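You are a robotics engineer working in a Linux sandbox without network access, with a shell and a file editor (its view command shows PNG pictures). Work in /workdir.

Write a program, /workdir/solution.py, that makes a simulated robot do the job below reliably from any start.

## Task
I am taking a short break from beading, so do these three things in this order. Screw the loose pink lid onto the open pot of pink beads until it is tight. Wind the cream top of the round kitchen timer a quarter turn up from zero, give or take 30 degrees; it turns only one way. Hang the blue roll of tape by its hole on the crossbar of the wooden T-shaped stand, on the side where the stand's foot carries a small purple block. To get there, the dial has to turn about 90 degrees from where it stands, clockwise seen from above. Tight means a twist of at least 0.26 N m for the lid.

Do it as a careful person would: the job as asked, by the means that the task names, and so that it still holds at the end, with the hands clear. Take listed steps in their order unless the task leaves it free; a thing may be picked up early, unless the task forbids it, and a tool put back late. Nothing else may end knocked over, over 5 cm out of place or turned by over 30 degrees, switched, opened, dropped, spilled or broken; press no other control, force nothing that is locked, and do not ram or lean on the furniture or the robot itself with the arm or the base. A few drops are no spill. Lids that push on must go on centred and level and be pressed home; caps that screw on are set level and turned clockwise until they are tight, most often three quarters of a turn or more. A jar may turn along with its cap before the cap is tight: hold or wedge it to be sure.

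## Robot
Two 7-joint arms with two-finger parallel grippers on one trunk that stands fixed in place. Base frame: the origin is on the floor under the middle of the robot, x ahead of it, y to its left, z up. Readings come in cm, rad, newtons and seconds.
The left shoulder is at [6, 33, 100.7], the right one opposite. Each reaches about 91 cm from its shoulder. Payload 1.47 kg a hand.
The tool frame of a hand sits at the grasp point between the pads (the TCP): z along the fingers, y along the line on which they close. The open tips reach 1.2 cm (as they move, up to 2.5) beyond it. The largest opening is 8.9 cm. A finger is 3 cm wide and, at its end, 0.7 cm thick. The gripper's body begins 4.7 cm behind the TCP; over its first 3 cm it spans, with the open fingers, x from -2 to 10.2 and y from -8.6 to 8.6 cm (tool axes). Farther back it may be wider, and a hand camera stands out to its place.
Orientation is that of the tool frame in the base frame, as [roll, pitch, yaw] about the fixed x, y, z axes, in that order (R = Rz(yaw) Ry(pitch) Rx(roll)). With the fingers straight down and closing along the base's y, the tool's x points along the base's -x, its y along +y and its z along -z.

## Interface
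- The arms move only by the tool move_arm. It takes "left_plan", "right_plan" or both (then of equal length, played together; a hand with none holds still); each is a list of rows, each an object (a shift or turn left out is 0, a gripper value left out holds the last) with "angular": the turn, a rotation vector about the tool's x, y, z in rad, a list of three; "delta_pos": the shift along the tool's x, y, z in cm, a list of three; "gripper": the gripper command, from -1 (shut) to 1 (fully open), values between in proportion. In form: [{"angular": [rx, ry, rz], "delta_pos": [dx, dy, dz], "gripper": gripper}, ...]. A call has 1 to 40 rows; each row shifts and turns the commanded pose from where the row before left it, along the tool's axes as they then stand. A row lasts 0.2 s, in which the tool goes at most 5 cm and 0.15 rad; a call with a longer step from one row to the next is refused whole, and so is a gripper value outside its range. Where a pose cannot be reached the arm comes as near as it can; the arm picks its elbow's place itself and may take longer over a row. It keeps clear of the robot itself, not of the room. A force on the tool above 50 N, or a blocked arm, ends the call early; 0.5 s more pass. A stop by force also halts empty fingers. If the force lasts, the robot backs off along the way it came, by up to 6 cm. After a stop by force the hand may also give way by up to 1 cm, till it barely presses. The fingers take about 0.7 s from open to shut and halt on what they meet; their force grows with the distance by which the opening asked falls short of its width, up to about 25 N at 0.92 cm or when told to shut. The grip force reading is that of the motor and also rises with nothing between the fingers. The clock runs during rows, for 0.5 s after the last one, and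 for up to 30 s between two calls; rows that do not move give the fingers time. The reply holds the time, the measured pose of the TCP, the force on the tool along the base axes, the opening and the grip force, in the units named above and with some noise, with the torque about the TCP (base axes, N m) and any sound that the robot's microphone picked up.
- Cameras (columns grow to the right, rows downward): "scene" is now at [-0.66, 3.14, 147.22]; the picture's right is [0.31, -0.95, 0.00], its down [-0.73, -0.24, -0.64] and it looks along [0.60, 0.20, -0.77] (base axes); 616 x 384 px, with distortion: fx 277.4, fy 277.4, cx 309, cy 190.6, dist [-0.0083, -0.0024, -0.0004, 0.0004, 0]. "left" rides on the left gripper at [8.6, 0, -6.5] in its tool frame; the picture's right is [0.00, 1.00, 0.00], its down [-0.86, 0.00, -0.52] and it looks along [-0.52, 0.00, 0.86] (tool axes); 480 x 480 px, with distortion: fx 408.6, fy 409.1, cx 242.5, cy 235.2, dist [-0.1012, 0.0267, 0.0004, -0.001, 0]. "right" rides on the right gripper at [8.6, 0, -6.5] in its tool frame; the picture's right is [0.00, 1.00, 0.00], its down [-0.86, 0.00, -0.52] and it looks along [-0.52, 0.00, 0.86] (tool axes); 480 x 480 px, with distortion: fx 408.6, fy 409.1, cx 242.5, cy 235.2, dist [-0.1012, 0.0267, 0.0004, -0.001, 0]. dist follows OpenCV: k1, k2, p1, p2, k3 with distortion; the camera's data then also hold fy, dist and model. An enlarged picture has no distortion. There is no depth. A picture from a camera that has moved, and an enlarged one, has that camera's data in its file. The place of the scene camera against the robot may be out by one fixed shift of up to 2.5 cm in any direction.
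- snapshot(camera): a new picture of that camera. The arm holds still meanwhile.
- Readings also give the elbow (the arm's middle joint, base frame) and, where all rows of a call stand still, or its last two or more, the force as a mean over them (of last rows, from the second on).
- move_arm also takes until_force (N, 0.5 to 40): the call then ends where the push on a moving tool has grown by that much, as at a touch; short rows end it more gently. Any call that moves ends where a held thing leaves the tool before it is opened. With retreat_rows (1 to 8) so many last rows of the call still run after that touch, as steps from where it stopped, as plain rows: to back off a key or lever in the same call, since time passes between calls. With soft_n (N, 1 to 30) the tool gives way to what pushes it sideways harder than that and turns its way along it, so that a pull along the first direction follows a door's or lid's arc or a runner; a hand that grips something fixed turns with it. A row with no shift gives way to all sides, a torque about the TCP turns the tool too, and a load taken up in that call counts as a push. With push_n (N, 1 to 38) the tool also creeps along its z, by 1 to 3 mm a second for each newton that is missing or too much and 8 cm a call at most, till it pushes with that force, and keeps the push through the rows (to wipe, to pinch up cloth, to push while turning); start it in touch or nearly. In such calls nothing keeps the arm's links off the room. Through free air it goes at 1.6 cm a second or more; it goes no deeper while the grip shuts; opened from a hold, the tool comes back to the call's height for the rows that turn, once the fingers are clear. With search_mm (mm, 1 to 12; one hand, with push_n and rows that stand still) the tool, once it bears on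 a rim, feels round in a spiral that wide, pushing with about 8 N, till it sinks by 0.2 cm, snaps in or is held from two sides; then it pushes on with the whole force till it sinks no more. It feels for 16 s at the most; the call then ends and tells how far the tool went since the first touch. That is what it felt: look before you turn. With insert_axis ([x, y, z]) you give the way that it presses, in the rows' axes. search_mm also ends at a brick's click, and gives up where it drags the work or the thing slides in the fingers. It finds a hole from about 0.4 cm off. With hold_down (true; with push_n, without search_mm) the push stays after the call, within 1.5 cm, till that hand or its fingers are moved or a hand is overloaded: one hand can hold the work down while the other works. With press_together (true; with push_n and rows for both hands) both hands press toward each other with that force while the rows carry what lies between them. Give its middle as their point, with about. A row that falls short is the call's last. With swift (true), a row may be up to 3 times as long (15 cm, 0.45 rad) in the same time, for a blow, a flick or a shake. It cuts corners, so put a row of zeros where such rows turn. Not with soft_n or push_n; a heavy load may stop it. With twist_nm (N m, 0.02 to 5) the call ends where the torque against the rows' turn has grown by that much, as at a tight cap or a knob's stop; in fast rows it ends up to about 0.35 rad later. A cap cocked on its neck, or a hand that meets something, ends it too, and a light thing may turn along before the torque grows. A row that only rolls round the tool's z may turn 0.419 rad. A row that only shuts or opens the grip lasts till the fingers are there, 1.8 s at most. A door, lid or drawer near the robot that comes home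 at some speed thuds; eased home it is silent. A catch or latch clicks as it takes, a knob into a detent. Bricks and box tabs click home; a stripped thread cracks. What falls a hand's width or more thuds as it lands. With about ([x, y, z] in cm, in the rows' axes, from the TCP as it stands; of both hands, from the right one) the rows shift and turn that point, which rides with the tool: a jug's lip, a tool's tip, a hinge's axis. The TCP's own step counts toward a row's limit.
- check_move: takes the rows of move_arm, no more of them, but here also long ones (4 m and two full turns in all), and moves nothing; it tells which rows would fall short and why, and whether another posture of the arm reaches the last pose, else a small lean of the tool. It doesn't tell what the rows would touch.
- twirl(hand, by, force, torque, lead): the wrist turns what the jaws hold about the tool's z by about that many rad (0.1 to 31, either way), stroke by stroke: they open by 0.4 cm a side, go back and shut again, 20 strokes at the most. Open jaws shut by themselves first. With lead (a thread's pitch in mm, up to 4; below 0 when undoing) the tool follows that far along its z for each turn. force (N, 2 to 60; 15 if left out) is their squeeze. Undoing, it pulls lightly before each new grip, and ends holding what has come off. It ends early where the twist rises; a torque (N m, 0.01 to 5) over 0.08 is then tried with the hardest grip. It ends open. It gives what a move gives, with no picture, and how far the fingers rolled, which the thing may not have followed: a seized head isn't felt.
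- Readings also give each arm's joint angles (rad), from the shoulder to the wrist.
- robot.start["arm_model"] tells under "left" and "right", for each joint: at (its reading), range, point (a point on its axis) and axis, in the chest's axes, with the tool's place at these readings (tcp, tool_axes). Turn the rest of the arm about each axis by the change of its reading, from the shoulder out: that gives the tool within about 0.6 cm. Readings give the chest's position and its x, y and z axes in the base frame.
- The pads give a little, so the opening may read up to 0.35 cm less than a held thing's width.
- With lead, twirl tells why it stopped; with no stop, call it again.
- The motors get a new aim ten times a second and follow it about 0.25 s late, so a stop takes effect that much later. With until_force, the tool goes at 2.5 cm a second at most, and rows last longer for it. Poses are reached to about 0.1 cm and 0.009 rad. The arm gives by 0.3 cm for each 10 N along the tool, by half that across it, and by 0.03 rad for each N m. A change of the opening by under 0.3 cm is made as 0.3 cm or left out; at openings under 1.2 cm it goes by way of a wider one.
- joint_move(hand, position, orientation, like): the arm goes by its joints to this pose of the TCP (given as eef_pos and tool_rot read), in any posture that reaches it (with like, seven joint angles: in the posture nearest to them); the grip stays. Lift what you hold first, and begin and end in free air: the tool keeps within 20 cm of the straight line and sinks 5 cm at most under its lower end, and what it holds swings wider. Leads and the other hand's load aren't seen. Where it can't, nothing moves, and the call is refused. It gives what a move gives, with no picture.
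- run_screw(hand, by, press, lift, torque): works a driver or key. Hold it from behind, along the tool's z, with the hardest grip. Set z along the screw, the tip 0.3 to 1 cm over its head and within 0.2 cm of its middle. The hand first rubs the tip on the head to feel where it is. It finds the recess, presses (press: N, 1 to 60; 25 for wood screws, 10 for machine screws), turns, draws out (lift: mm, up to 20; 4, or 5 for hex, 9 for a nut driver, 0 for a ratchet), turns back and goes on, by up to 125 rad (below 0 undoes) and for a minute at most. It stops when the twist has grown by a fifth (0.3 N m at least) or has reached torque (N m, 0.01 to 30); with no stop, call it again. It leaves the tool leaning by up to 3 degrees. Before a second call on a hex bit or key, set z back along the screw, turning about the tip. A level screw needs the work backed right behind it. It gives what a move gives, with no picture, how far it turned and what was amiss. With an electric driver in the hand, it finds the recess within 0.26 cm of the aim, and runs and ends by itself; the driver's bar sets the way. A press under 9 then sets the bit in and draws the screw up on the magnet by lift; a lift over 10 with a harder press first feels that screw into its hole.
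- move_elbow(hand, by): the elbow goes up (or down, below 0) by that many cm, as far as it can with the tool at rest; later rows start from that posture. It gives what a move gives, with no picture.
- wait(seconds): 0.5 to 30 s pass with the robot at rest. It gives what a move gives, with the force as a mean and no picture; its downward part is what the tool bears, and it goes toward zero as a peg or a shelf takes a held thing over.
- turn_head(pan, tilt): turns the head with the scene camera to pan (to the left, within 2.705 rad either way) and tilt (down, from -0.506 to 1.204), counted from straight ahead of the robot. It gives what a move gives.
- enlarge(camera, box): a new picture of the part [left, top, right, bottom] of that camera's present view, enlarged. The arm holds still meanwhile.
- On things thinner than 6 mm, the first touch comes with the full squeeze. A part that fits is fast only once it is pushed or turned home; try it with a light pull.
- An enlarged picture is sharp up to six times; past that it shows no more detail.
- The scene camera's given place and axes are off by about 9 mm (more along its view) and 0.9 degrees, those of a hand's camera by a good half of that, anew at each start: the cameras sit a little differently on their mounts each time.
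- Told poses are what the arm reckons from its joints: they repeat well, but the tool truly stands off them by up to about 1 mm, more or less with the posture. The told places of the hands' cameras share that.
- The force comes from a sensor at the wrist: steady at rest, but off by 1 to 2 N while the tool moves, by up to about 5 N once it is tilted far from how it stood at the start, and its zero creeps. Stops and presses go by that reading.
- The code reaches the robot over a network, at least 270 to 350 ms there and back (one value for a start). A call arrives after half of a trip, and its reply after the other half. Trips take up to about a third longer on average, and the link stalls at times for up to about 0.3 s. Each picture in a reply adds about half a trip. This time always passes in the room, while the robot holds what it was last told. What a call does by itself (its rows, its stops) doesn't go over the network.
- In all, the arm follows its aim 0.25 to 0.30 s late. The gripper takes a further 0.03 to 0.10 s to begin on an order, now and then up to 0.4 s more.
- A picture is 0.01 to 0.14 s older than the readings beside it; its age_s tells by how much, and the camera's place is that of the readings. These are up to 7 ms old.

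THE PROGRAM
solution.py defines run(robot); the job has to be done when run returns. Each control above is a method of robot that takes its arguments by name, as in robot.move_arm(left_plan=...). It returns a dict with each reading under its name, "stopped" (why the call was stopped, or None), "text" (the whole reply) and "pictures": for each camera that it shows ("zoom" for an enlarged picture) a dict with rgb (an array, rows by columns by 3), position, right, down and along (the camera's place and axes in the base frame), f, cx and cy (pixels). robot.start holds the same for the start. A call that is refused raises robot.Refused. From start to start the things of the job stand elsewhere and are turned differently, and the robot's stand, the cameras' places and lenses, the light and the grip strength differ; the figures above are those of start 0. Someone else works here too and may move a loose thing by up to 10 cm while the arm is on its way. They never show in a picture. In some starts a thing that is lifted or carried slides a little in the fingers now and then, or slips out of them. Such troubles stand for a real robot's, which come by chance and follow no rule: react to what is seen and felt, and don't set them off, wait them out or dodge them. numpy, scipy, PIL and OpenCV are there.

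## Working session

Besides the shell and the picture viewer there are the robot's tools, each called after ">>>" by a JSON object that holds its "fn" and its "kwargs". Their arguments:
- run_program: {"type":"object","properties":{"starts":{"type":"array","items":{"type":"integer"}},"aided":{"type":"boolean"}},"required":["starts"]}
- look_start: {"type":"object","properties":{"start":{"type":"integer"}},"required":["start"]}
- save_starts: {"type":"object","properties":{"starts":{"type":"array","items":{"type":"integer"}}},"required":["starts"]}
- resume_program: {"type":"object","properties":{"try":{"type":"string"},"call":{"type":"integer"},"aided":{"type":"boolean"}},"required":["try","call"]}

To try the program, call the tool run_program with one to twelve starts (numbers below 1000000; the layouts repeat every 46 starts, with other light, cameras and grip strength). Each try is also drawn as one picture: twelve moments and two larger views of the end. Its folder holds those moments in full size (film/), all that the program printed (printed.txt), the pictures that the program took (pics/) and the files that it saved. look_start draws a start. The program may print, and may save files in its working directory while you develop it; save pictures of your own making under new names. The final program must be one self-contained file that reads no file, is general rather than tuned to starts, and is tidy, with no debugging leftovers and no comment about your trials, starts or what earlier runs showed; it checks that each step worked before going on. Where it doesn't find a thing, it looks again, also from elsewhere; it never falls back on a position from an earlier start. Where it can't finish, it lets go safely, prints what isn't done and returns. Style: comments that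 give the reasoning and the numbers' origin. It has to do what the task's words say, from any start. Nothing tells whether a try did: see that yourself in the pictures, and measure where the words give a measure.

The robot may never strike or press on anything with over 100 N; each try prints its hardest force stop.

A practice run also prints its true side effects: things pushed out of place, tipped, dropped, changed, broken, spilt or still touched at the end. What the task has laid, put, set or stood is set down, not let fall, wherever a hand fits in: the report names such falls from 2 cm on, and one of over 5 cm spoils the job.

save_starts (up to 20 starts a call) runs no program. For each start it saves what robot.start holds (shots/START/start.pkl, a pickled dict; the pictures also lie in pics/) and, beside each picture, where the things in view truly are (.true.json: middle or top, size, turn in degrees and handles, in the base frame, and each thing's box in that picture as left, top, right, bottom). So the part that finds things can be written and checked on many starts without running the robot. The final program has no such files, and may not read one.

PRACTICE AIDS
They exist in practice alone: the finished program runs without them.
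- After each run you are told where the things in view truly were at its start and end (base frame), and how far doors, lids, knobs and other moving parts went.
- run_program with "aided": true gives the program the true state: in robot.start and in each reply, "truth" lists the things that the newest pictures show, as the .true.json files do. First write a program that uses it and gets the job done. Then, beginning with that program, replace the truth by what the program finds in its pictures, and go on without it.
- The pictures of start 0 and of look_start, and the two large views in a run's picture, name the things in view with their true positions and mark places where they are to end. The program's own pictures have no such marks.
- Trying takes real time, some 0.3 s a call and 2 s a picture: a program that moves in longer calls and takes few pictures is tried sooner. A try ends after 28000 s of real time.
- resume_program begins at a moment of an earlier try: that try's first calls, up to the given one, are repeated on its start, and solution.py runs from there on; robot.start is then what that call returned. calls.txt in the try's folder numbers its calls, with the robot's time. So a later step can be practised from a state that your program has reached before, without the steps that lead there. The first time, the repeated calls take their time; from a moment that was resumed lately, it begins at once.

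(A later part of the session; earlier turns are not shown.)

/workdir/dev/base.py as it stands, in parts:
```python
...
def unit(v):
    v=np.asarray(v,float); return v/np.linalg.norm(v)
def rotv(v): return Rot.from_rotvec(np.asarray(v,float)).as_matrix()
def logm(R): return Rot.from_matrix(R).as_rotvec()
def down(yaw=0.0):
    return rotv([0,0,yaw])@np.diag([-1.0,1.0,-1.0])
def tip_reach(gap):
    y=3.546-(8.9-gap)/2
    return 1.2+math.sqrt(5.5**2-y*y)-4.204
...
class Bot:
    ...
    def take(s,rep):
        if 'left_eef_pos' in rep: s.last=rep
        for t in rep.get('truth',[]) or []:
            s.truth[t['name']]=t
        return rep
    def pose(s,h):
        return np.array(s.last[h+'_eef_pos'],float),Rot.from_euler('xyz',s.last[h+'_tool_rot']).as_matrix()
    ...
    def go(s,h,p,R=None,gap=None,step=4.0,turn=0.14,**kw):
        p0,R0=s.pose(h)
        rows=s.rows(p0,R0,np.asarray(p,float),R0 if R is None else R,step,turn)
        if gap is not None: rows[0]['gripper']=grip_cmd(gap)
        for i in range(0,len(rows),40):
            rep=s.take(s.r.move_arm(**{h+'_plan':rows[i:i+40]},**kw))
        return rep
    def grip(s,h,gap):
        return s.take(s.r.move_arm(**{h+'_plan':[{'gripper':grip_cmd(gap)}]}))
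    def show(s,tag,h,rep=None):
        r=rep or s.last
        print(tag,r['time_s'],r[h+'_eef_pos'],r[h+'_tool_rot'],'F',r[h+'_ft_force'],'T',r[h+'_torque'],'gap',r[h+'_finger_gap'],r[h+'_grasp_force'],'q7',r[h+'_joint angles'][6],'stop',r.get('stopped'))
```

>>> {"fn": "run_program", "kwargs": {"starts": [0], "aided": true}}

```text
start 0: the program crashed; ended at 2 s after 2 calls; force stops 0; side effects: none; picture: runs/004_start0/film.png
truly, at the start (base frame, cm): pink bead pot middle [56.8, -11.0, 78.0], turned -99.0 degrees; dial middle [78.0, -23.6, 79.8], turned to 0.0 degrees (shut 0.0, open 355.0); masking tape middle [55.3, 37.9, 76.2], turned 43.0 degrees; stand's bar top [70.7, 18.2, 92.8], turned -126.0 degrees; lid middle [58.0, -20.0, 75.6], turned -90.0 degrees
truly, at the end (base frame, cm): pink bead pot middle [56.8, -11.0, 78.0], turned -99.0 degrees; dial middle [78.0, -23.6, 79.8], turned to 0.0 degrees (shut 0.0, open 355.0); masking tape middle [55.3, 37.9, 76.2], turned 43.0 degrees; stand's bar top [70.7, 18.2, 92.8], turned -126.0 degrees; bracelet stand middle [73.6, 22.2, 85.1], turned -126.0 degrees; lid middle [58.0, -20.0, 75.6], turned -90.0 degrees; loom base middle [73.3, 18.9, 76.8], turned -126.0 degrees
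truly, parts that move: dial turns from 0 (shut) to 355 (open) degrees: 0 at the start, 0 to 0 on the way, 0 at the end
1.0000000000000002
Traceback (most recent call last):
  File "solution.py", line 58, in run
    b.take(robot.joint_move(hand='left',position=[45,25,105],orientation=Rot.from_matrix(RL).as_euler('xyz').tolist())); b.show('L','left')
           ~~~~~~~~~~~~~~~~^^^^^^^^^^^^^^^^^^^^^^^^^^^^^^^^^^^^^^^^^^^^^^^^^^^^^^^^^^^^^^^^^^^^^^^^^^^^^^^^^^^^^^^^^^^
Refused: it found no way there; nothing moved
```

```bash
cd /workdir/dev; cat > kin.py <<'E'
class Kin:
    def __init__(s,start,h):
        m=start['arm_model'][h]
        C=np.array(start['chest axes'],float).T; c=np.array(start['chest position'],float)
        s.at=np.array(m['at']); s.lo,s.hi=np.array(m['range']).T
        s.pt=np.array(m['point'])@C.T+c
        ax=np.array(m['axis'])@C.T; s.ax=ax/np.linalg.norm(ax,axis=1)[:,None]
        s.K=[np.array([[0,-a[2],a[1]],[a[2],0,-a[0]],[-a[1],a[0],0]]) for a in s.ax]
        s.K2=[k@k for k in s.K]
        s.tcp=C@np.array(m['tcp'])+c
        s.R=Rot.from_matrix(C@np.array(m['tool_axes']).T).as_matrix()
    def fk(s,q):
        R=np.eye(3);t=np.zeros(3);P=np.zeros((7,3));A=np.zeros((7,3))
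        for i in range(7):
            P[i]=R@s.pt[i]+t;A[i]=R@s.ax[i]
            d=q[i]-s.at[i]
            R=R@(np.eye(3)+math.sin(d)*s.K[i]+(1-math.cos(d))*s.K2[i])
            t=P[i]-R@s.pt[i]
        return R@s.tcp+t,R@s.R,P,A
    def ik(s,p,R,q0,margin=0.05,iters=80):
        q=np.clip(np.array(q0,float),s.lo+margin,s.hi-margin)
        for it in range(iters):
            t,Rq,P,A=s.fk(q)
            e=np.r_[(p-t)/30,logm(R@Rq.T)]
            if np.linalg.norm(e)<1e-3: return q
            J=np.vstack([np.cross(A,t-P).T/30,A.T])
            for _ in range(2):
                dq=J.T@np.linalg.solve(J@J.T+1e-3*np.eye(6),e)
                stuck=((q<=s.lo+margin)&(dq<0))|((q>=s.hi-margin)&(dq>0))
                if not stuck.any(): break
                J[:,stuck]=0
            q=np.clip(q+dq*min(1,0.4/max(1e-9,np.abs(dq).max())),s.lo+margin,s.hi-margin)
        return None
def frame(z,x):
    z=unit(z);x=unit(np.asarray(x,float)-z*np.dot(x,z));return np.array([x,np.cross(z,x),z]).T
E
cat > t1.py <<'E'
exec(open('base.py').read());exec(open('kin.py').read())
import pickle
np.set_printoptions(precision=2,suppress=True,linewidth=150)
st=pickle.load(open('../shots/0/start.pkl','rb'))
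K={h:Kin(st,h) for h in ('left','right')}
print(K['right'].fk([0.321, 0.531, -0.213, 1.524, 0.119, 1.101, -3.06])[0])
for h in K:
    t,R,P,A=K[h].fk(np.zeros(7)); print(h,t,'\n',R,'\n',P,'\n',A)
for s in range(0,20):
    d=pickle.load(open(f'../shots/{s}/start.pkl','rb'))
    print(s,d['left_joint angles'],d['right_joint angles'],d['left_tool_rot'],d['right_tool_rot'])
E
python3 t1.py
```

```text
[ 66.   -23.68  89.96]
left [ -4.08  32.98 188.9 ] 
 [[-1.  0.  0.]
 [-0. -1. -0.]
 [ 0. -0.  1.]] 
 [[  6.01  33.   100.68]
 [  6.01  33.   100.68]
 [  6.    33.   129.98]
 [ 11.26  33.   129.98]
 [  3.52  32.99 164.22]
 [  3.52  32.99 164.22]
 [ -4.09  32.99 173.92]] 
 [[ 0.  0. -1.]
 [-0.  1.  0.]
 [ 0. -0. -1.]
 [-0.  1.  0.]
 [-0.  0. -1.]
 [-0.  1.  0.]
 [-0.  0. -1.]]
right [ -4.09 -33.01 188.91] 
 [[-1. -0.  0.]
 [ 0. -1. -0.]
 [ 0. -0.  1.]] 
 [[  6.01 -33.   100.68]
 [  6.01 -33.   100.68]
 [  6.01 -33.   129.98]
 [ 11.26 -33.01 129.98]
 [  3.51 -33.   164.23]
 [  3.51 -33.   164.23]
 [ -4.09 -33.   173.93]] 
 [[ 0.  0.  1.]
 [ 0.  1.  0.]
 [ 0.  0.  1.]
 [ 0.  1.  0.]
 [ 0. -0.  1.]
 [ 0.  1.  0.]
 [ 0. -0.  1.]]
0 [1.058, -0.464, -0.386, 1.997, -0.169, 1.578, -2.433] [1.042, -0.44, -0.372, 2.011, -0.155, 1.543, -2.435] [-3.141, 0.0, 3.141] [-3.141, 0.002, -3.141]
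1 [1.442, -0.871, -0.745, 2.114, -0.553, 1.719, -2.33] [-0.92, -0.278, 0.271, 2.039, 0.075, 1.372, 2.466] [3.142, 0.002, 3.14] [3.141, 0.0, -3.141]
2 [0.698, -0.234, -0.236, 1.997, -0.056, 1.374, -2.665] [1.377, -0.583, -0.773, 2.051, -0.396, 1.534, -2.435] [3.14, 0.0, 3.138] [-3.141, 0.0, 3.141]
3 [0.904, -0.328, -0.244, 1.97, -0.079, 1.491, -2.463] [1.105, -0.623, -0.429, 2.094, -0.246, 1.625, -2.407] [3.141, 0.0, 3.14] [-3.142, 0.0, 3.14]
4 [0.663, -0.241, -0.012, 1.885, -0.002, 1.499, -2.491] [1.361, -0.63, -0.761, 2.075, -0.419, 1.553, -2.428] [-3.141, -0.002, 3.141] [3.141, 0.0, 3.14]
5 [1.084, -0.459, -0.401, 1.981, -0.175, 1.588, -2.424] [0.826, -0.302, -0.175, 2.005, -0.051, 1.435, -2.473] [-3.141, 0.0, 3.142] [-3.141, -0.002, 3.14]
6 [1.07, -0.436, -0.401, 2.114, -0.168, 1.436, -2.417] [-0.983, -0.269, 0.127, 2.075, 0.035, 1.333, 2.272] [-3.141, 0.0, 3.142] [-3.141, 0.0, 3.142]
7 [0.682, -0.298, -0.257, 2.082, -0.077, 1.347, -2.688] [1.342, -0.667, -0.756, 2.119, -0.438, 1.546, -2.426] [3.141, 0.0, -3.141] [3.141, 0.0, -3.142]
8 [0.695, -0.209, -0.023, 1.841, -0.005, 1.51, -2.47] [1.133, -0.719, -0.44, 2.108, -0.286, 1.698, -2.388] [-3.142, 0.0, 3.14] [-3.14, 0.0, -3.142]
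9 [1.445, -0.361, -0.864, 2.042, -0.279, 1.351, -2.463] [-0.445, 0.143, -0.326, 1.784, 0.049, 1.222, 2.356] [-3.141, -0.002, -3.14] [-3.142, 0.0, 3.142]
10 [0.67, -0.347, -0.271, 2.149, -0.094, 1.33, -2.705] [1.025, -0.469, -0.372, 2.108, -0.168, 1.473, -2.435] [-3.141, 0.0, 3.142] [-3.141, 0.002, 3.14]
11 [1.058, -0.426, -0.379, 1.972, -0.154, 1.569, -2.433] [-0.983, -0.267, 0.126, 2.007, 0.033, 1.401, 2.274] [3.141, 0.0, 3.14] [3.141, -0.002, -3.14]
12 [0.695, -0.255, -0.246, 2.047, -0.063, 1.342, -2.67] [1.103, -0.553, -0.433, 2.107, -0.222, 1.546, -2.407] [3.142, 0.0, -3.142] [3.142, 0.0, -3.142]
13 [1.07, -0.445, -0.398, 2.072, -0.168, 1.485, -2.421] [1.393, -0.586, -0.822, 2.154, -0.422, 1.428, -2.414] [-3.142, 0.0, 3.141] [-3.14, 0.0, 3.142]
14 [0.684, -0.281, -0.246, 2.032, -0.068, 1.382, -2.683] [1.452, -0.473, -0.848, 2.039, -0.353, 1.436, -2.429] [3.142, 0.0, 3.141] [-3.141, 0.002, 3.139]
15 [1.031, -0.353, -0.548, 2.073, -0.185, 1.377, -2.592] [-0.482, 0.148, -0.22, 1.477, 0.033, 1.52, 2.44] [-3.142, 0.0, -3.14] [-3.142, 0.0, 3.141]
16 [0.639, -0.412, -0.267, 2.096, -0.106, 1.445, -2.737] [1.049, -0.424, -0.382, 2.089, -0.155, 1.45, -2.424] [-3.141, 0.0, -3.142] [3.142, 0.0, 3.141]
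17 [1.365, -0.562, -0.801, 2.142, -0.4, 1.428, -2.433] [0.466, -0.07, 0.072, 1.927, 0.005, 1.283, -2.604] [3.14, 0.0, 3.14] [-3.141, 0.0, 3.14]
18 [1.059, -0.358, -0.572, 2.094, -0.195, 1.356, -2.581] [0.648, -0.126, -0.136, 1.969, -0.017, 1.297, -2.623] [3.141, 0.002, 3.141] [3.141, 0.0, 3.14]
19 [0.454, 0.044, 0.161, 1.897, -0.007, 1.201, -2.525] [1.098, -0.621, -0.81, 2.187, -0.442, 1.428, -2.683] [3.141, 0.0, 3.141] [-3.141, 0.002, 3.14]
```

```bash
cd /workdir/dev; cat > e2.py <<'E'
def run(robot):
    b=Bot(robot); h='right'
    lid=np.array(b.truth['lid']['centre']); pot=np.array(b.truth['pink bead pot']['centre']); dial=np.array(b.truth['dial']['centre'])
    b.go('left',[40,40,112],down())
    b.take(robot.turn_head(pan=-0.2,tilt=0.35))
    T=rotv([0,0.33,0])
    b.go(h,[45,-6,122],T@down(),gap=4.9); b.show('g',h); b.take(robot.enlarge(camera='scene',box=[200,100,420,290]))
    b.grip(h,8.9); b.take(robot.enlarge(camera='scene',box=[200,100,420,290]))
    b.grip(h,1.8); b.take(robot.enlarge(camera='scene',box=[200,100,420,290]))
    b.go(h,[45,-6,122],T@down(-math.pi/2-0.2),gap=4.9); b.show('g',h); b.take(robot.enlarge(camera='scene',box=[200,100,420,290]))
    b.take(robot.turn_head(pan=0.318,tilt=0.883))
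    b.go(h,[lid[0],lid[1],86],down(0),gap=7); b.show('over',h)
    b.go(h,[lid[0],lid[1],75+tip_reach(4.9)+0.2],down(0)); b.show('down',h)
    b.grip(h,0); b.show('grip',h)
    b.go(h,[lid[0],lid[1],87],down(0)); b.show('up',h)
    b.go(h,[pot[0],pot[1],85],down(0)); b.go(h,[pot[0],pot[1],84],down(0)); b.show('over pot',h)
    b.go(h,[pot[0],pot[1],81],down(0),step=0.2,until_force=3); b.show('touch',h)
    for i in range(14):
        b.take(robot.move_arm(right_plan=[{'angular':[0,0,0.2]}]*2,push_n=20 if i<9 else 36)); b.show('turn',h)
        if i%2: 
            b.take(robot.enlarge(camera='scene',box=[390,185,450,235])); print(b.truth['lid'],b.truth['pink bead pot']['yaw'])
E
cat base.py kin.py e2.py > ../solution.py
```

```text
(no output)
```

>>> {"fn": "run_program", "kwargs": {"starts": [0], "aided": true}}

```text
start 0: the program ran to its end; ended at 54 s after 39 calls; force stops 0; side effects: bead pot pink is still touched; bead pot pink/cap is still touched; picture: runs/005_start0/film.png
truly, at the start (base frame, cm): pink bead pot middle [56.8, -11.0, 78.0], turned -99.0 degrees; dial middle [78.0, -23.6, 79.8], turned to 0.0 degrees (shut 0.0, open 355.0); masking tape middle [55.3, 37.9, 76.2], turned 43.0 degrees; stand's bar top [70.7, 18.2, 92.8], turned -126.0 degrees; lid middle [58.0, -20.0, 75.6], turned -90.0 degrees
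truly, at the end (base frame, cm): pink bead pot middle [57.6, -10.9, 78.0], turned -156.0 degrees; masking tape middle [55.3, 37.9, 76.2], turned 43.0 degrees; stand's bar top [70.7, 18.2, 92.8], turned -126.0 degrees; lid middle [57.6, -10.9, 80.7], turned -37.0 degrees; loose blue loom band middle [74.4, -12.1, 75.1]; tool drawer middle [64.2, -18.0, 65.1], slid to 0.0 (shut 0.0, open 28.0); loose blue loom band middle [76.5, -10.0, 75.1]; loose blue loom band middle [76.8, -11.9, 75.2]; loose blue loom band middle [77.5, -13.8, 75.1]; loose blue loom band middle [78.1, -12.9, 75.1]; loose pink loom band middle [83.1, -9.7, 75.1]; loose pink loom band middle [84.7, -8.7, 75.2]; loose pink loom band middle [85.7, -7.6, 75.1]; loose pink loom band middle [86.0, -9.6, 75.1]; loose pink loom band middle [86.1, -11.9, 75.1]; loom hook middle [83.8, 5.8, 75.3], turned 48.0 degrees
truly, parts that move: dial turns from 0 (shut) to 355 (open) degrees: 0 at the start, 0 to 0 on the way, 0 at the end; tool drawer slides from 0 (shut) to 280 (open) mm: 0 at the start, 0 to 0 on the way, 0 at the end
e': 'lid', 'centre': [57.1, -10.9, 81.0], 'size': [4.9, 4.9, 1.2], 'yaw': -135.0, 'tilt': 0, 'foot_top_z': [80.4, 81.6]} -111.0
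turn 35.1 [57.18, -10.88, 82.71] [3.138, 0.005, 1.944] F [-2.7, -1.5, 18.9] T [-0.12, 0.25, 0.03] gap 4.92 25.0 q7 -1.696 stop None
turn 36.4 [57.18, -10.87, 82.68] [3.135, 0.002, 1.546] F [-2.3, -1.2, 19.7] T [-0.13, 0.29, 0.04] gap 4.92 25.2 q7 -1.326 stop None
{'name': 'lid', 'centre': [57.2, -10.9, 80.9], 'size': [4.9, 4.9, 1.2], 'yaw': 179.0, 'tilt': 0, 'foot_top_z': [80.3, 81.6]} -112.0
turn 38.3 [57.21, -10.86, 82.66] [3.136, -0.007, 1.145] F [-0.9, -0.8, 18.5] T [-0.04, 0.16, 0.03] gap 4.92 25.1 q7 -0.958 stop None
turn 39.7 [57.24, -10.84, 82.62] [3.14, -0.012, 0.745] F [-0.6, -0.5, 19.0] T [-0.03, 0.07, 0.05] gap 4.92 24.7 q7 -0.59 stop None
{'name': 'lid', 'centre': [57.2, -10.8, 80.9], 'size': [4.9, 4.9, 1.2], 'yaw': 133.0, 'tilt': 0, 'foot_top_z': [80.3, 81.5]} -113.0
turn 41.7 [57.23, -10.81, 82.59] [3.138, -0.015, 0.345] F [-1.5, -1.0, 19.0] T [0.0, 0.11, 0.05] gap 4.92 24.6 q7 -0.215 stop None
turn 43.0 [57.29, -10.84, 82.57] [-3.138, -0.01, -0.053] F [-1.9, -0.4, 21.1] T [-0.09, 0.03, 0.03] gap 4.92 24.8 q7 0.15 stop None
{'name': 'lid', 'centre': [57.3, -10.8, 80.8], 'size': [4.9, 4.9, 1.2], 'yaw': 87.0, 'tilt': 0, 'foot_top_z': [80.2, 81.5]} -114.0
turn 44.9 [57.31, -10.82, 82.55] [-3.134, -0.011, -0.455] F [-0.8, 0.1, 19.2] T [-0.14, 0.03, 0.03] gap 4.92 25.3 q7 0.524 stop None
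turn 46.2 [57.44, -10.81, 82.25] [-3.128, -0.007, -0.852] F [-4.3, -1.2, 29.8] T [-0.05, 0.14, 0.03] gap 4.92 25.6 q7 0.881 stop None
{'name': 'lid', 'centre': [57.4, -10.8, 80.8], 'size': [4.9, 4.9, 1.2], 'yaw': 42.0, 'tilt': 0, 'foot_top_z': [80.2, 81.4]} -116.0
turn 48.2 [57.46, -10.81, 81.87] [-3.121, -0.002, -1.253] F [-2.6, -0.5, 30.1] T [-0.03, 0.14, 0.02] gap 4.92 24.5 q7 1.244 stop None
turn 49.5 [57.54, -10.8, 81.38] [-3.122, 0.009, -1.648] F [-0.8, 0.6, 26.8] T [-0.03, -0.02, 0.09] gap 4.88 24.0 q7 1.602 stop None
{'name': 'lid', 'centre': [57.5, -10.8, 80.7], 'size': [4.9, 4.9, 1.2], 'yaw': -1.0, 'tilt': 0, 'foot_top_z': [80.1, 81.3]} -122.0
turn 51.4 [57.55, -10.85, 80.93] [-3.126, 0.019, -2.051] F [1.9, -0.3, 27.0] T [0.04, 0.06, 0.06] gap 4.85 24.2 q7 1.965 stop None
turn 52.8 [57.6, -10.91, 80.53] [-3.128, 0.017, -2.452] F [0.2, -0.7, 30.3] T [0.0, 0.03, 0.11] gap 4.88 25.2 q7 2.34 stop None
{'name': 'lid', 'centre': [57.6, -10.9, 80.7], 'size': [4.9, 4.9, 1.2], 'yaw': -37.0, 'tilt': 0, 'foot_top_z': [80.1, 81.4]} -156.0
```

```bash
cd /workdir/runs/005_start0/; ls pics | head -20; head -3 printed.txt; cd pics; python3 - <<'E'
import cv2,numpy as np,glob
f=sorted(glob.glob('*zoom.png'))[:4]
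print(f)
im=[cv2.imread(x) for x in f]; print(im[0].shape)
cv2.imwrite('/workdir/pics/a.png',np.vstack([np.hstack(im[:2]),np.hstack(im[2:])]))
E
cat 004_zoom.json
```

```text
000_left.json
000_left.png
000_right.json
000_right.png
000_scene.json
000_scene.png
005_zoom.json
005_zoom.png
007_zoom.json
007_zoom.png
009_zoom.json
009_zoom.png
012_zoom.json
012_zoom.png
026_zoom.json
026_zoom.png
030_zoom.json
030_zoom.png
033_zoom.json
033_zoom.png
g 7.2 [44.49, -6.63, 121.32] [3.138, -0.309, -3.142] F [-0.1, -0.1, 0.2] T [0.02, 0.01, 0.01] gap 4.88 0.1 q7 -2.615 stop None
g 14.1 [44.47, -6.54, 121.33] [-3.016, -0.279, 2.709] F [0.1, -0.4, 0.0] T [0.05, 0.06, 0.0] gap 4.88 0.0 q7 -2.157 stop None
over 19.8 [58.07, -19.93, 86.19] [-3.141, 0.0, -3.14] F [-0.1, 0.1, 0.2] T [0.0, -0.03, 0.0] gap 6.95 0.2 q7 -3.065 stop None
['005_zoom.png', '007_zoom.png', '009_zoom.png', '012_zoom.png']
(385, 616, 3)cat: 004_zoom.json: No such file or directory
```

View /workdir/pics/a.png

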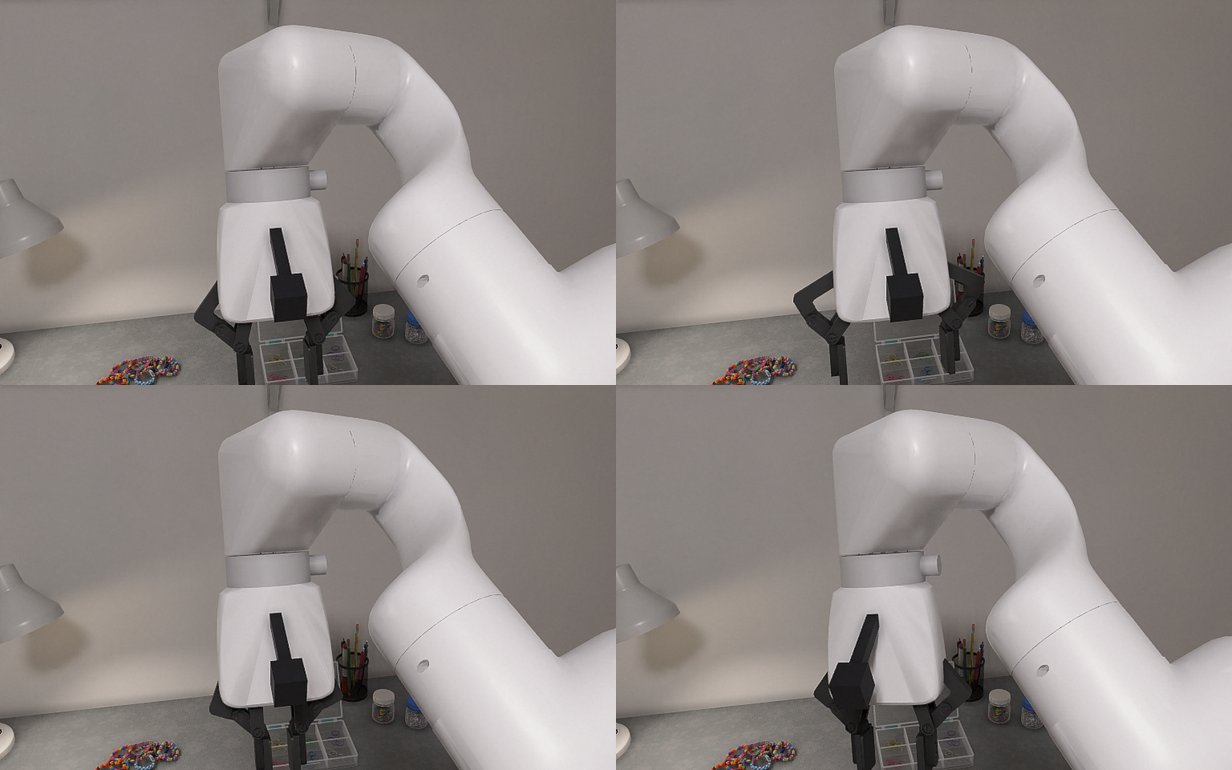

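```bash
cd /workdir/dev; python3 - <<'E'
s=open('base.py').read()
i=s.index('    def show')
s=s[:i]+'''    def show(s,tag,h,rep=None,*more):
        r=rep or s.last
        extra=[l for l in r['text'].split('\\n') if not l.startswith(('left_','right_','time_s','chest','head','left joints','right joints'))]
        log(tag,r['time_s'],r[h+'_eef_pos'],r[h+'_tool_rot'],'F',r[h+'_ft_force'],'T',r[h+'_torque'],'gap',r[h+'_finger_gap'],r[h+'_grasp_force'],extra or '',*more)
def log(*a):
    with open('log.txt','a') as f: print(*a,file=f)
'''
open('base.py','w').write(s)
E
cat > e3.py <<'E'
def run(robot):
    b=Bot(robot); h='right'
    def look(n):
        b.take(robot.snapshot(camera=h)); t=b.truth.get(n); log('   truth',n,t and (t['centre'],t.get('tilt'),t.get('now'))); return np.array(t['centre'])
    b.go('left',[36,36,110],down(0.3)); b.go('right',[42,-25,100],down(-0.5))
    b.take(robot.snapshot(camera=h))
    lid=np.array(b.truth['lid']['centre']) if 'lid' in b.truth and b.truth['lid']['size'][0]<5 else None
    if lid is not None:
        b.go(h,[lid[0],lid[1],88],down(-0.5),gap=7); lid=look('lid')
        b.go(h,[lid[0],lid[1],81],down(-0.5)); lid=look('lid')
        b.go(h,[lid[0],lid[1],81],down(-0.5))
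        b.go(h,[lid[0],lid[1],75+tip_reach(4.9)+0.2],down(-0.5))
        b.grip(h,0); b.show('grip',h)
        for d in ([0,0,80],[0,0,84],[0,0,92],[-5,10,92],[0,0,100],[-5,10,92],[0,0,92],[0,0,79]):
            b.go(h,[lid[0]+d[0],lid[1]+d[1],d[2]],down(-0.5)); b.show('carry',h)
        look('lid')
        b.go(h,[lid[0],lid[1],77],down(-0.5),step=0.3,until_force=3); b.grip(h,7); b.go(h,[lid[0],lid[1],92])
    dial=np.array(b.truth['dial']['centre'])
    if math.hypot(dial[0]-6,dial[1]+33)<70 and dial[1]<0:
        b.go(h,[dial[0],dial[1],92],down(-0.3),gap=8.9); dial=look('dial')
        b.go(h,[dial[0],dial[1],85],down(-0.3)); dial=look('dial')
        b.go(h,[dial[0],dial[1],85],down(-0.3))
        b.go(h,[dial[0],dial[1],79.2+2.1],down(-0.3)); b.grip(h,0); b.show('dial grip',h); look('kitchen timer')
        for i in range(3):
            b.take(robot.move_arm(right_plan=[{'angular':[0,0,0.131]}]*4)); b.show('turn',h); look('dial'); log(b.truth['kitchen timer']['yaw'])
        b.grip(h,8.9); b.go(h,[dial[0],dial[1],90]); look('dial')
    b.go(h,[42,-35,100],down(-0.5))
    h='left'
    tape=np.array(b.truth['masking tape']['centre'])
    b.go(h,[tape[0]-4.7,tape[1],100],down(math.pi/2),gap=5); tape=look('masking tape')
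    b.go(h,[tape[0]-4.7,tape[1],84],down(math.pi/2),gap=5); tape=look('masking tape')
    b.go(h,[tape[0]-4.7,tape[1],84],down(math.pi/2)); b.go(h,[tape[0]-4.7,tape[1],77.8],down(math.pi/2)); b.grip(h,0); b.show('tape grip',h)
    for d in ([0,0,80],[0,0,84],[0,0,92],[-5,10,92],[0,0,100],[-5,10,92],[0,0,92],[0,0,79]):
        b.go(h,[tape[0]-4.7+d[0],tape[1]+d[1],d[2]],down(math.pi/2)); b.show('carry',h)
    look('masking tape')
E
cat base.py kin.py e3.py > ../solution.py
```

```text
(no output)
```

>>> {"fn": "run_program", "kwargs": {"starts": [4,5,7,10,12,18], "aided": true}}

```text
start 4: the program ran to its end; ended at 84 s after 56 calls; force stops 0; side effects: masking tape is still touched; picture: runs/006_start4/film.png
truly, at the start (base frame, cm): pink bead pot middle [65.4, -32.9, 78.0], turned 115.0 degrees; dial middle [67.4, -6.2, 79.8], turned to 0.0 degrees (shut 0.0, open 355.0); masking tape middle [60.8, 35.7, 76.2], turned 17.0 degrees; stand's bar top [73.7, 14.0, 92.8], turned -149.0 degrees; lid middle [58.0, -25.0, 75.6], turned -90.0 degrees; kitchen timer middle [67.4, -6.2, 76.7], turned 43.0 degrees
truly, at the end (base frame, cm): pink bead pot middle [65.4, -32.9, 78.0], turned 115.0 degrees; dial middle [67.3, -6.1, 79.8], turned to 30.8 degrees (shut 0.0, open 355.0); masking tape middle [60.7, 35.7, 77.4], turned 18.0 degrees; stand's bar top [73.7, 14.0, 92.8], turned -149.0 degrees; band drawer middle [64.2, 43.0, 65.1], slid to 0.0 (shut 0.0, open 28.0); lid middle [80.0, 44.5, 77.8], turned -90.0 degrees; bracelet stand middle [78.0, 16.6, 85.1], turned -149.0 degrees; loom base middle [76.4, 13.7, 76.8], turned -149.0 degrees; lid middle [58.1, -25.0, 75.6], turned -90.0 degrees; pocket loom middle [89.5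, 44.5, 76.1], turned -76.0 degrees; tool drawer middle [64.2, -23.0, 65.1], slid to 0.0 (shut 0.0, open 28.0); kitchen timer middle [67.3, -6.1, 76.7], turned -12.0 degrees; loose blue loom band middle [74.9, -21.0, 75.1]; peg loom middle [96.0, 16.7, 76.1], turned 81.0 degrees; loom hook middle [83.8, 0.8, 75.3], turned 48.0 degrees; sorting bowl middle [80.0, -40.0, 76.9], turned -90.0 degrees
truly, parts that move: dial turns from 0 (shut) to 355 (open) degrees: 0 at the start, 0 to 34.3 on the way, 30.8 at the end; tool drawer slides from 0 (shut) to 280 (open) mm: 0 at the start, 0 to 0 on the way, 0 at the end; band drawer slides from 0 (shut) to 280 (open) mm: 0 at the start, 0 to 0 on the way, 0 at the end; kitchen scale tare button slides from 0 (shut) to 2 (open) mm: -0 at the start, -0 to -0 on the way, -0 at the end

start 5: the program ran to its end; ended at 78 s after 56 calls; force stops 0; side effects: masking tape is still touched; picture: runs/006_start5/film.png
truly, at the start (base frame, cm): pink bead pot middle [57.1, -2.0, 78.0], turned 99.0 degrees; dial middle [65.1, -32.4, 79.8], turned to 0.0 degrees (shut 0.0, open 355.0); masking tape middle [61.3, 33.2, 76.2], turned -2.0 degrees; stand's bar top [70.3, 18.5, 92.8], turned 58.0 degrees; lid middle [58.0, -30.0, 75.6], turned -90.0 degrees
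truly, at the end (base frame, cm): pink bead pot middle [57.1, -2.0, 78.0], turned 99.0 degrees; dial middle [65.1, -32.4, 79.8], turned to 46.1 degrees (shut 0.0, open 355.0); masking tape middle [61.2, 27.7, 77.4], turned -1.0 degrees; stand's bar top [70.3, 18.5, 92.8], turned 58.0 degrees; loom base middle [67.7, 17.6, 76.8], turned 58.0 degrees; bracelet stand middle [67.6, 14.3, 85.1], turned 58.0 degrees; band drawer middle [64.2, 38.0, 65.1], slid to 0.0 (shut 0.0, open 28.0); lid middle [58.1, -30.1, 75.6], turned -90.0 degrees; kitchen timer middle [65.1, -32.4, 76.7], turned 52.0 degrees; tool drawer middle [64.2, -28.0, 65.1], slid to 0.0 (shut 0.0, open 28.0); loom hook middle [83.8, -4.2, 75.3], turned 48.0 degrees; peg loom middle [96.0, 11.7, 76.1], turned 81.0 degrees; loose blue loom band middle [74.4, -22.2, 75.1]; loose blue loom band middle [76.8, -21.9, 75.2]; loose blue loom band middle [77.5, -23.8, 75.1]
truly, parts that move: dial turns from 0 (shut) to 355 (open) degrees: 0 at the start, 0 to 49.1 on the way, 46.1 at the end; tool drawer slides from 0 (shut) to 280 (open) mm: 0 at the start, 0 to 0 on the way, 0 at the end; band drawer slides from 0 (shut) to 280 (open) mm: 0 at the start, 0 to 0 on the way, 0 at the end; kitchen scale tare button slides from 0 (shut) to 2 (open) mm: -0 at the start, -0 to -0 on the way, -0 at the end

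start 7: the program ran to its end; ended at 79 s after 56 calls; force stops 0; side effects: masking tape is still touched; picture: runs/006_start7/film.png
truly, at the start (base frame, cm): pink bead pot middle [54.7, -14.2, 78.0], turned -120.0 degrees; dial middle [72.0, -9.7, 79.8], turned to 0.0 degrees (shut 0.0, open 355.0); masking tape middle [59.1, 27.7, 76.2], turned -68.0 degrees; stand's bar top [65.5, 5.2, 92.8], turned -36.0 degrees; bracelet stand middle [61.4, 8.1, 85.1], turned -36.0 degrees; lid middle [53.0, -25.0, 75.6], turned -90.0 degrees; loom base middle [64.7, 7.8, 76.8], turned -36.0 degrees; loose blue loom band middle [69.9, -21.0, 75.1]; loose blue loom band middle [69.4, -17.2, 75.1]
truly, at the end (base frame, cm): pink bead pot middle [54.7, -14.2, 78.0], turned -120.0 degrees; dial middle [72.1, -9.7, 79.8], turned to 80.6 degrees (shut 0.0, open 355.0); masking tape middle [58.9, 27.9, 77.4], turned -67.0 degrees; stand's bar top [65.5, 5.2, 92.8], turned -36.0 degrees; bracelet stand middle [61.4, 8.1, 85.1], turned -36.0 degrees; band drawer middle [59.2, 43.0, 65.1], slid to 0.0 (shut 0.0, open 28.0); lid middle [53.0, -25.1, 75.6], turned -90.0 degrees; loom hook middle [78.8, 0.8, 75.3], turned 48.0 degrees; peg loom middle [91.0, 16.7, 76.1], turned 81.0 degrees; loose blue loom band middle [69.9, -21.0, 75.1]; tool drawer middle [59.2, -23.0, 65.1], slid to 0.0 (shut 0.0, open 28.0); sorting bowl middle [75.0, -40.0, 76.9], turned -90.0 degrees; loose blue loom band middle [71.7, -21.1, 75.1]; kitchen timer middle [72.1, -9.7, 76.7], turned 57.0 degrees; unfinished fishtail bracelet middle [88.4, 2.9, 75.4]; green pony bead middle [74.1, -54.1, 75.7], turned -58.0 degrees
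truly, parts that move: dial turns from 0 (shut) to 355 (open) degrees: 0 at the start, 0 to 83.5 on the way, 80.6 at the end; tool drawer slides from 0 (shut) to 280 (open) mm: 0 at the start, 0 to 0 on the way, 0 at the end; band drawer slides from 0 (shut) to 280 (open) mm: 0 at the start, 0 to 0 on the way, 0 at the end

start 10: the program ran to its end; ended at 80 s after 56 calls; force stops 0; side effects: masking tape is still touched; picture: runs/006_start10/film.png
truly, at the start (base frame, cm): pink bead pot middle [48.1, -4.1, 78.0], turned -180.0 degrees; dial middle [59.3, -10.9, 79.8], turned to 0.0 degrees (shut 0.0, open 355.0); masking tape middle [64.9, 24.3, 76.2], turned 55.0 degrees; stand's bar top [73.7, 4.9, 92.8], turned -9.0 degrees; bracelet stand middle [68.8, 5.7, 85.1], turned -9.0 degrees; kitchen timer middle [59.3, -10.9, 76.7], turned 75.0 degrees; lid middle [58.0, -30.0, 75.6], turned -90.0 degrees; loom base middle [71.9, 6.9, 76.8], turned -9.0 degrees
truly, at the end (base frame, cm): pink bead pot middle [48.1, -4.1, 78.0], turned -180.0 degrees; dial middle [59.3, -10.9, 79.8], turned to 29.9 degrees (shut 0.0, open 355.0); masking tape middle [64.9, 24.4, 77.6], turned 55.0 degrees; stand's bar top [73.7, 4.9, 92.8], turned -9.0 degrees; band drawer middle [64.2, 38.0, 65.1], slid to 0.0 (shut 0.0, open 28.0); bracelet stand middle [68.8, 5.7, 85.1], turned -9.0 degrees; loom base middle [71.9, 6.9, 76.8], turned -9.0 degrees; lid middle [58.0, -30.0, 75.6], turned -90.0 degrees; kitchen timer middle [59.3, -10.9, 76.7], turned 18.0 degrees; loom hook middle [83.8, -4.2, 75.3], turned 48.0 degrees; peg loom middle [96.0, 11.7, 76.1], turned 81.0 degrees; kitchen scale tare button middle [76.4, 59.5, 76.9], slid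 to -0.0 (shut 0.0, open 0.2); tool drawer middle [64.2, -28.0, 65.1], slid to 0.0 (shut 0.0, open 28.0); unfinished fishtail bracelet middle [93.4, -2.1, 75.4]; loose blue loom band middle [74.4, -22.2, 75.1]; flame loom bracelet middle [102.8, 11.6, 75.6]
truly, parts that move: dial turns from 0 (shut) to 355 (open) degrees: 0 at the start, 0 to 33.2 on the way, 29.9 at the end; tool drawer slides from 0 (shut) to 280 (open) mm: 0 at the start, 0 to 0 on the way, 0 at the end; band drawer slides from 0 (shut) to 280 (open) mm: 0 at the start, 0 to 0 on the way, 0 at the end; kitchen scale tare button slides from 0 (shut) to 2 (open) mm: -0 at the start, -0 to -0 on the way, -0 at the end

start 12: the program ran to its end; ended at 77 s after 56 calls; force stops 0; side effects: masking tape is still touched; picture: runs/006_start12/film.png
truly, at the start (base frame, cm): pink bead pot middle [53.8, -4.1, 78.0], turned 89.0 degrees; dial middle [58.1, -16.8, 79.8], turned to 0.0 degrees (shut 0.0, open 355.0); masking tape middle [56.2, 44.4, 76.2], turned 150.0 degrees; stand's bar top [78.4, 14.8, 92.8], turned -34.0 degrees; bracelet stand middle [74.3, 17.6, 85.1], turned -34.0 degrees; kitchen timer middle [58.1, -16.8, 76.7], turned -136.0 degrees; lid middle [53.0, -30.0, 75.6], turned -90.0 degrees; loom base middle [77.6, 17.4, 76.8], turned -34.0 degrees
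truly, at the end (base frame, cm): pink bead pot middle [53.8, -4.1, 78.0], turned 89.0 degrees; dial middle [58.1, -16.8, 79.8], turned to 32.3 degrees (shut 0.0, open 355.0); masking tape middle [56.0, 44.5, 77.5], turned 150.0 degrees; stand's bar top [78.4, 14.8, 92.8], turned -34.0 degrees; band drawer middle [59.2, 38.0, 65.1], slid to 0.0 (shut 0.0, open 28.0); lid middle [75.0, 39.5, 77.8], turned -90.0 degrees; lid middle [53.0, -29.9, 75.6], turned -90.0 degrees; kitchen timer middle [58.1, -16.8, 76.7], turned 169.0 degrees; pocket loom middle [84.5, 39.5, 76.1], turned -76.0 degrees; kitchen scale middle [80.0, 65.0, 75.9], turned -90.0 degrees; bracelet stand middle [74.3, 17.6, 85.1], turned -34.0 degrees; loose blue loom band middle [69.9, -26.0, 75.1]; loose blue loom band middle [69.4, -22.1, 75.1]; tool drawer middle [59.2, -28.0, 65.1], slid to 0.0 (shut 0.0, open 28.0); loose blue loom band middle [71.7, -26.1, 75.1]; loose blue loom band middle [71.8, -21.9, 75.2]
truly, parts that move: dial turns from 0 (shut) to 355 (open) degrees: 0 at the start, 0 to 35.3 on the way, 32.3 at the end; tool drawer slides from 0 (shut) to 280 (open) mm: 0 at the start, 0 to 0 on the way, 0 at the end; band drawer slides from 0 (shut) to 280 (open) mm: 0 at the start, 0 to 0 on the way, 0 at the end; kitchen scale tare button slides from 0 (shut) to 2 (open) mm: -0 at the start, -0 to -0 on the way, -0 at the end

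start 18: the program ran to its end; ended at 79 s after 56 calls; force stops 0; side effects: masking tape is still touched; picture: runs/006_start18/film.png
truly, at the start (base frame, cm): pink bead pot middle [66.3, -18.2, 78.0], turned 89.0 degrees; dial middle [58.0, -1.8, 79.8], turned to 0.0 degrees (shut 0.0, open 355.0); masking tape middle [66.2, 43.1, 76.2], turned 158.0 degrees; stand's bar top [76.5, 22.2, 92.8], turned 79.0 degrees; kitchen timer middle [58.0, -1.8, 76.7], turned 28.0 degrees; lid middle [58.0, -25.0, 75.6], turned -90.0 degrees; bracelet stand middle [75.6, 17.3, 85.1], turned 79.0 degrees; loose blue loom band middle [74.4, -17.1, 75.1]; loose blue loom band middle [74.9, -21.0, 75.1]; loom base middle [74.5, 20.4, 76.8], turned 79.0 degrees; loose blue loom band middle [76.5, -15.0, 75.1]; loose blue loom band middle [76.8, -16.9, 75.2]; loose blue loom band middle [76.7, -21.1, 75.1]; loose blue loom band middle [77.5, -18.8, 75.1]; loose blue loom band middle [78.1, -17.9, 75.1]; tool drawer middle [64.2, -23.0, 65.1], slid to 0.0 (shut 0.0, open 28.0)
truly, at the end (base frame, cm): pink bead pot middle [66.3, -18.2, 78.0], turned 89.0 degrees; dial middle [57.9, -1.7, 79.8], turned to 35.4 degrees (shut 0.0, open 355.0); masking tape middle [66.0, 43.0, 77.4], turned 158.0 degrees; stand's bar top [76.5, 22.2, 92.8], turned 79.0 degrees; band drawer middle [64.2, 43.0, 65.1], slid to 0.0 (shut 0.0, open 28.0); lid middle [80.0, 44.5, 77.8], turned -90.0 degrees; clip tub middle [80.0, 44.5, 76.5], turned -90.0 degrees; loom base middle [74.5, 20.4, 76.8], turned 79.0 degrees; pocket loom middle [89.5, 44.5, 76.1], turned -76.0 degrees; bracelet stand middle [75.6, 17.3, 85.1], turned 79.0 degrees; lid middle [57.9, -24.8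, 75.6], turned -90.0 degrees; tool drawer middle [64.2, -23.0, 65.1], slid to 0.0 (shut 0.0, open 28.0); kitchen timer middle [57.9, -1.7, 76.7], turned -24.0 degrees; loose blue loom band middle [74.9, -21.0, 75.1]; peg loom middle [96.0, 16.7, 76.1], turned 81.0 degrees; sorting bowl middle [80.0, -40.0, 76.9], turned -90.0 degrees
truly, parts that move: dial turns from 0 (shut) to 355 (open) degrees: 0 at the start, 0 to 38.8 on the way, 35.4 at the end; tool drawer slides from 0 (shut) to 280 (open) mm: 0 at the start, 0 to 0 on the way, 0 at the end; kitchen scale tare button slides from 0 (shut) to 2 (open) mm: -0 at the start, -0 to -0 on the way, -0 at the end; band drawer slides from 0 (shut) to 280 (open) mm: 0 at the start, 0 to 0 on the way, 0 at the end
```

```bash
cd /workdir/runs; grep -v carry 006_start4/log.txt | cut -c1-170; grep -A12 'dial grip' 006_start7/log.txt | cut -c1-170; grep 'truth masking' 006_start5/log.txt; for s in 4 5 7 10 12 18; do grep -o 'gap [0-9. ]*' 006_start$s/log.txt | awk '{printf "%s/%s ",$2,$3}' | cut -c1-250; echo; done; grep -h "'" 006_start*/log.txt | cut -c1-300
```

```text
   truth lid ([58.0, -25.0, 75.6], 0, None)
   truth lid ([58.0, -25.0, 75.6], 0, None)
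grip 13.8 [57.93, -25.09, 77.39] [3.141, 0.0, 2.642] F [0.0, 0.2, -0.1] T [-0.03, -0.01, 0.0] gap 4.93 20.5 
   truth lid ([58.0, -25.0, 77.2], 0, None)
   truth dial ([67.4, -6.2, 79.8], None, 0.0)
   truth dial ([67.4, -6.2, 79.8], None, 0.0)
dial grip 43.1 [67.39, -6.16, 81.3] [3.136, -0.002, 2.841] F [0.2, 0.4, -0.1] T [-0.04, 0.02, 0.01] gap 6.15 20.8 
   truth kitchen timer ([67.4, -6.1, 76.7], 0, None)
turn 45.4 [67.38, -6.12, 81.3] [3.138, -0.002, 2.323] F [-0.7, -0.3, 0.1] T [0.03, 0.0, 0.01] gap 6.15 20.5 
   truth dial ([67.4, -6.1, 79.8], None, 12.8)
26.0
turn 48.0 [67.4, -6.13, 81.3] [3.138, -0.003, 1.794] F [0.1, 0.1, 0.0] T [-0.03, -0.01, 0.02] gap 6.15 21.4 
   truth dial ([67.4, -6.1, 79.8], None, 22.7)
6.0
turn 50.4 [67.37, -6.12, 81.31] [3.14, -0.005, 1.276] F [-0.6, 0.2, 0.3] T [0.03, 0.01, 0.01] gap 6.15 21.0 
   truth dial ([67.3, -6.1, 79.8], None, 34.2)
-12.0
   truth dial ([67.3, -6.1, 79.8], None, 33.8)
   truth masking tape ([60.8, 35.7, 76.2], 0, None)
   truth masking tape ([60.8, 35.7, 76.2], 0, None)
tape grip 68.5 [56.16, 35.71, 77.81] [3.14, 0.0, -1.567] F [0.1, 0.1, 0.2] T [-0.01, -0.03, 0.03] gap 1.97 20.5 
   truth masking tape ([60.7, 35.7, 77.4], 0, None)
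dial grip 42.1 [72.05, -9.71, 81.53] [-3.136, 0.0, 2.842] F [1.2, 0.0, 2.4] T [0.02, -0.01, -0.01] gap 6.12 27.8 
   truth kitchen timer ([72.0, -9.7, 76.7], 0, None)
turn 44.3 [72.09, -9.76, 81.52] [-3.135, 0.0, 2.319] F [0.1, -0.2, 3.3] T [-0.03, 0.04, 0.01] gap 6.12 28.0 
   truth dial ([72.0, -9.7, 79.8], None, 27.6)
61.0
turn 46.4 [72.05, -9.76, 81.49] [-3.136, 0.0, 1.794] F [0.0, -0.1, 3.9] T [0.05, 0.1, 0.02] gap 6.12 27.3 
   truth dial ([72.0, -9.7, 79.8], None, 55.7)
59.0
turn 48.6 [72.07, -9.74, 81.5] [-3.136, 0.002, 1.267] F [-0.6, -0.4, 3.4] T [0.06, 0.03, 0.0] gap 6.12 28.2 
   truth dial ([72.1, -9.7, 79.8], None, 83.5)
57.0
   truth dial ([72.1, -9.7, 79.8], None, 83.2)
   truth masking tape ([59.1, 27.7, 76.2], 0, None)
   truth masking tape ([61.3, 33.2, 76.2], 0, None)
   truth masking tape ([61.4, 27.7, 76.2], 0, None)
   truth masking tape ([61.2, 27.8, 77.4], 0, None)
4.93/20.5 4.93/21.3 4.93/20.9 4.93/20.9 4.93/20.6 4.93/20.6 4.93/21.1 4.93/21.0 4.93/20.9 6.15/20.8 6.15/20.5 6.15/21.4 6.15/21.0 1.97/20.5 1.97/21.3 1.97/20.7 1.97/21.3 1.97/20.8 1.97/21.1 1.97/20.9 1.97/21.0 1.97/20.7 

4.91/28.0 4.91/27.3 4.91/27.8 4.91/28.0 4.91/28.0 4.91/27.6 4.91/27.6 4.91/28.0 4.91/27.9 6.19/27.4 6.19/27.9 6.19/27.5 6.19/27.7 2.03/27.8 2.03/28.6 2.03/27.7 2.03/27.9 2.03/27.7 2.03/27.9 2.03/28.1 2.03/28.2 2.03/28.4 

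4.92/28.0 4.92/27.6 4.92/27.7 4.92/27.9 4.92/28.2 4.92/27.9 4.92/27.8 4.92/27.5 4.92/28.0 6.12/27.8 6.12/28.0 6.12/27.3 6.12/28.2 2.0/27.6 2.0/27.8 2.0/27.7 2.0/28.0 2.0/27.8 2.0/28.4 2.0/27.8 2.0/27.9 2.0/27.9 

4.92/26.1 4.92/25.8 4.92/25.6 4.92/25.8 4.92/25.8 4.92/25.9 4.92/25.1 4.92/25.9 4.92/25.5 6.2/26.0 6.2/25.3 6.2/25.6 6.2/25.9 2.0/26.1 2.0/26.1 2.0/26.0 2.0/25.4 2.0/25.9 2.0/25.9 2.0/26.0 2.0/26.1 2.0/25.9 

4.93/28.1 4.93/28.1 4.93/27.5 4.93/27.3 4.93/28.1 4.93/27.7 4.93/27.8 4.93/27.8 4.93/27.8 6.11/27.7 6.11/27.8 6.11/27.3 6.11/27.4 2.05/27.7 2.05/28.1 2.05/28.6 2.05/27.7 2.05/27.9 2.05/28.0 2.05/28.0 2.05/27.7 2.05/27.8 

4.91/27.9 4.91/28.0 4.91/27.9 4.91/27.7 4.91/27.5 4.91/28.0 4.91/28.5 4.91/28.0 4.91/27.9 6.13/28.1 6.13/27.6 6.13/27.9 6.13/28.3 2.0/28.0 2.0/27.8 2.0/28.2 2.0/28.1 2.0/27.7 2.0/28.3 2.0/28.1 2.0/27.9 2.0/28.3 
```

```bash
cd /workdir/dev; cat > e4.py <<'E'
def run(robot):
    b=Bot(robot); h='left'
    def look(n):
        b.take(robot.snapshot(camera=h)); t=b.truth.get(n); p,R=b.pose(h); log('   truth',t and (t['centre'],t.get('tilt')),np.round(np.array(t['centre'])-p,1)); return np.array(t['centre'])
    b.go('left',[36,36,110],down(0.3)); look('masking tape')
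    Y=math.pi/2
    for k in range(3):
        tape=np.array(b.truth['masking tape']['centre'])
        b.go(h,[tape[0]-4.7,tape[1],100],down(Y),gap=5)
        b.go(h,[tape[0]-4.7,tape[1],84],down(Y),gap=5); tape=look('masking tape')
        b.go(h,[tape[0]-4.7,tape[1],84],down(Y)); b.go(h,[tape[0]-4.7,tape[1],77.8],down(Y)); b.grip(h,0); b.show('tape grip',h)
        for d in ([0,0,80],[0,0,84],[0,0,92],[-5,10,92],[0,0,100],[-5,10,100],[5,10,100],[-5,10,92],[0,0,92],[0,0,79]):
            b.go(h,[tape[0]-4.7+d[0],tape[1]+d[1],d[2]],down(Y)); b.show('carry',h)
            if b.last['left_finger_gap']<1: break
        look('masking tape')
        if b.last['left_finger_gap']>1: b.go(h,[tape[0]-4.7,tape[1],77],down(Y),step=0.4,until_force=3)
        b.grip(h,5); p,R=b.pose(h); b.go(h,[p[0],p[1],100])
    b.go(h,[15,70,110]); robot.turn_head(pan=2.5,tilt=-0.4)
E
cat base.py kin.py e4.py > ../solution.py
```

```text
(no output)
```

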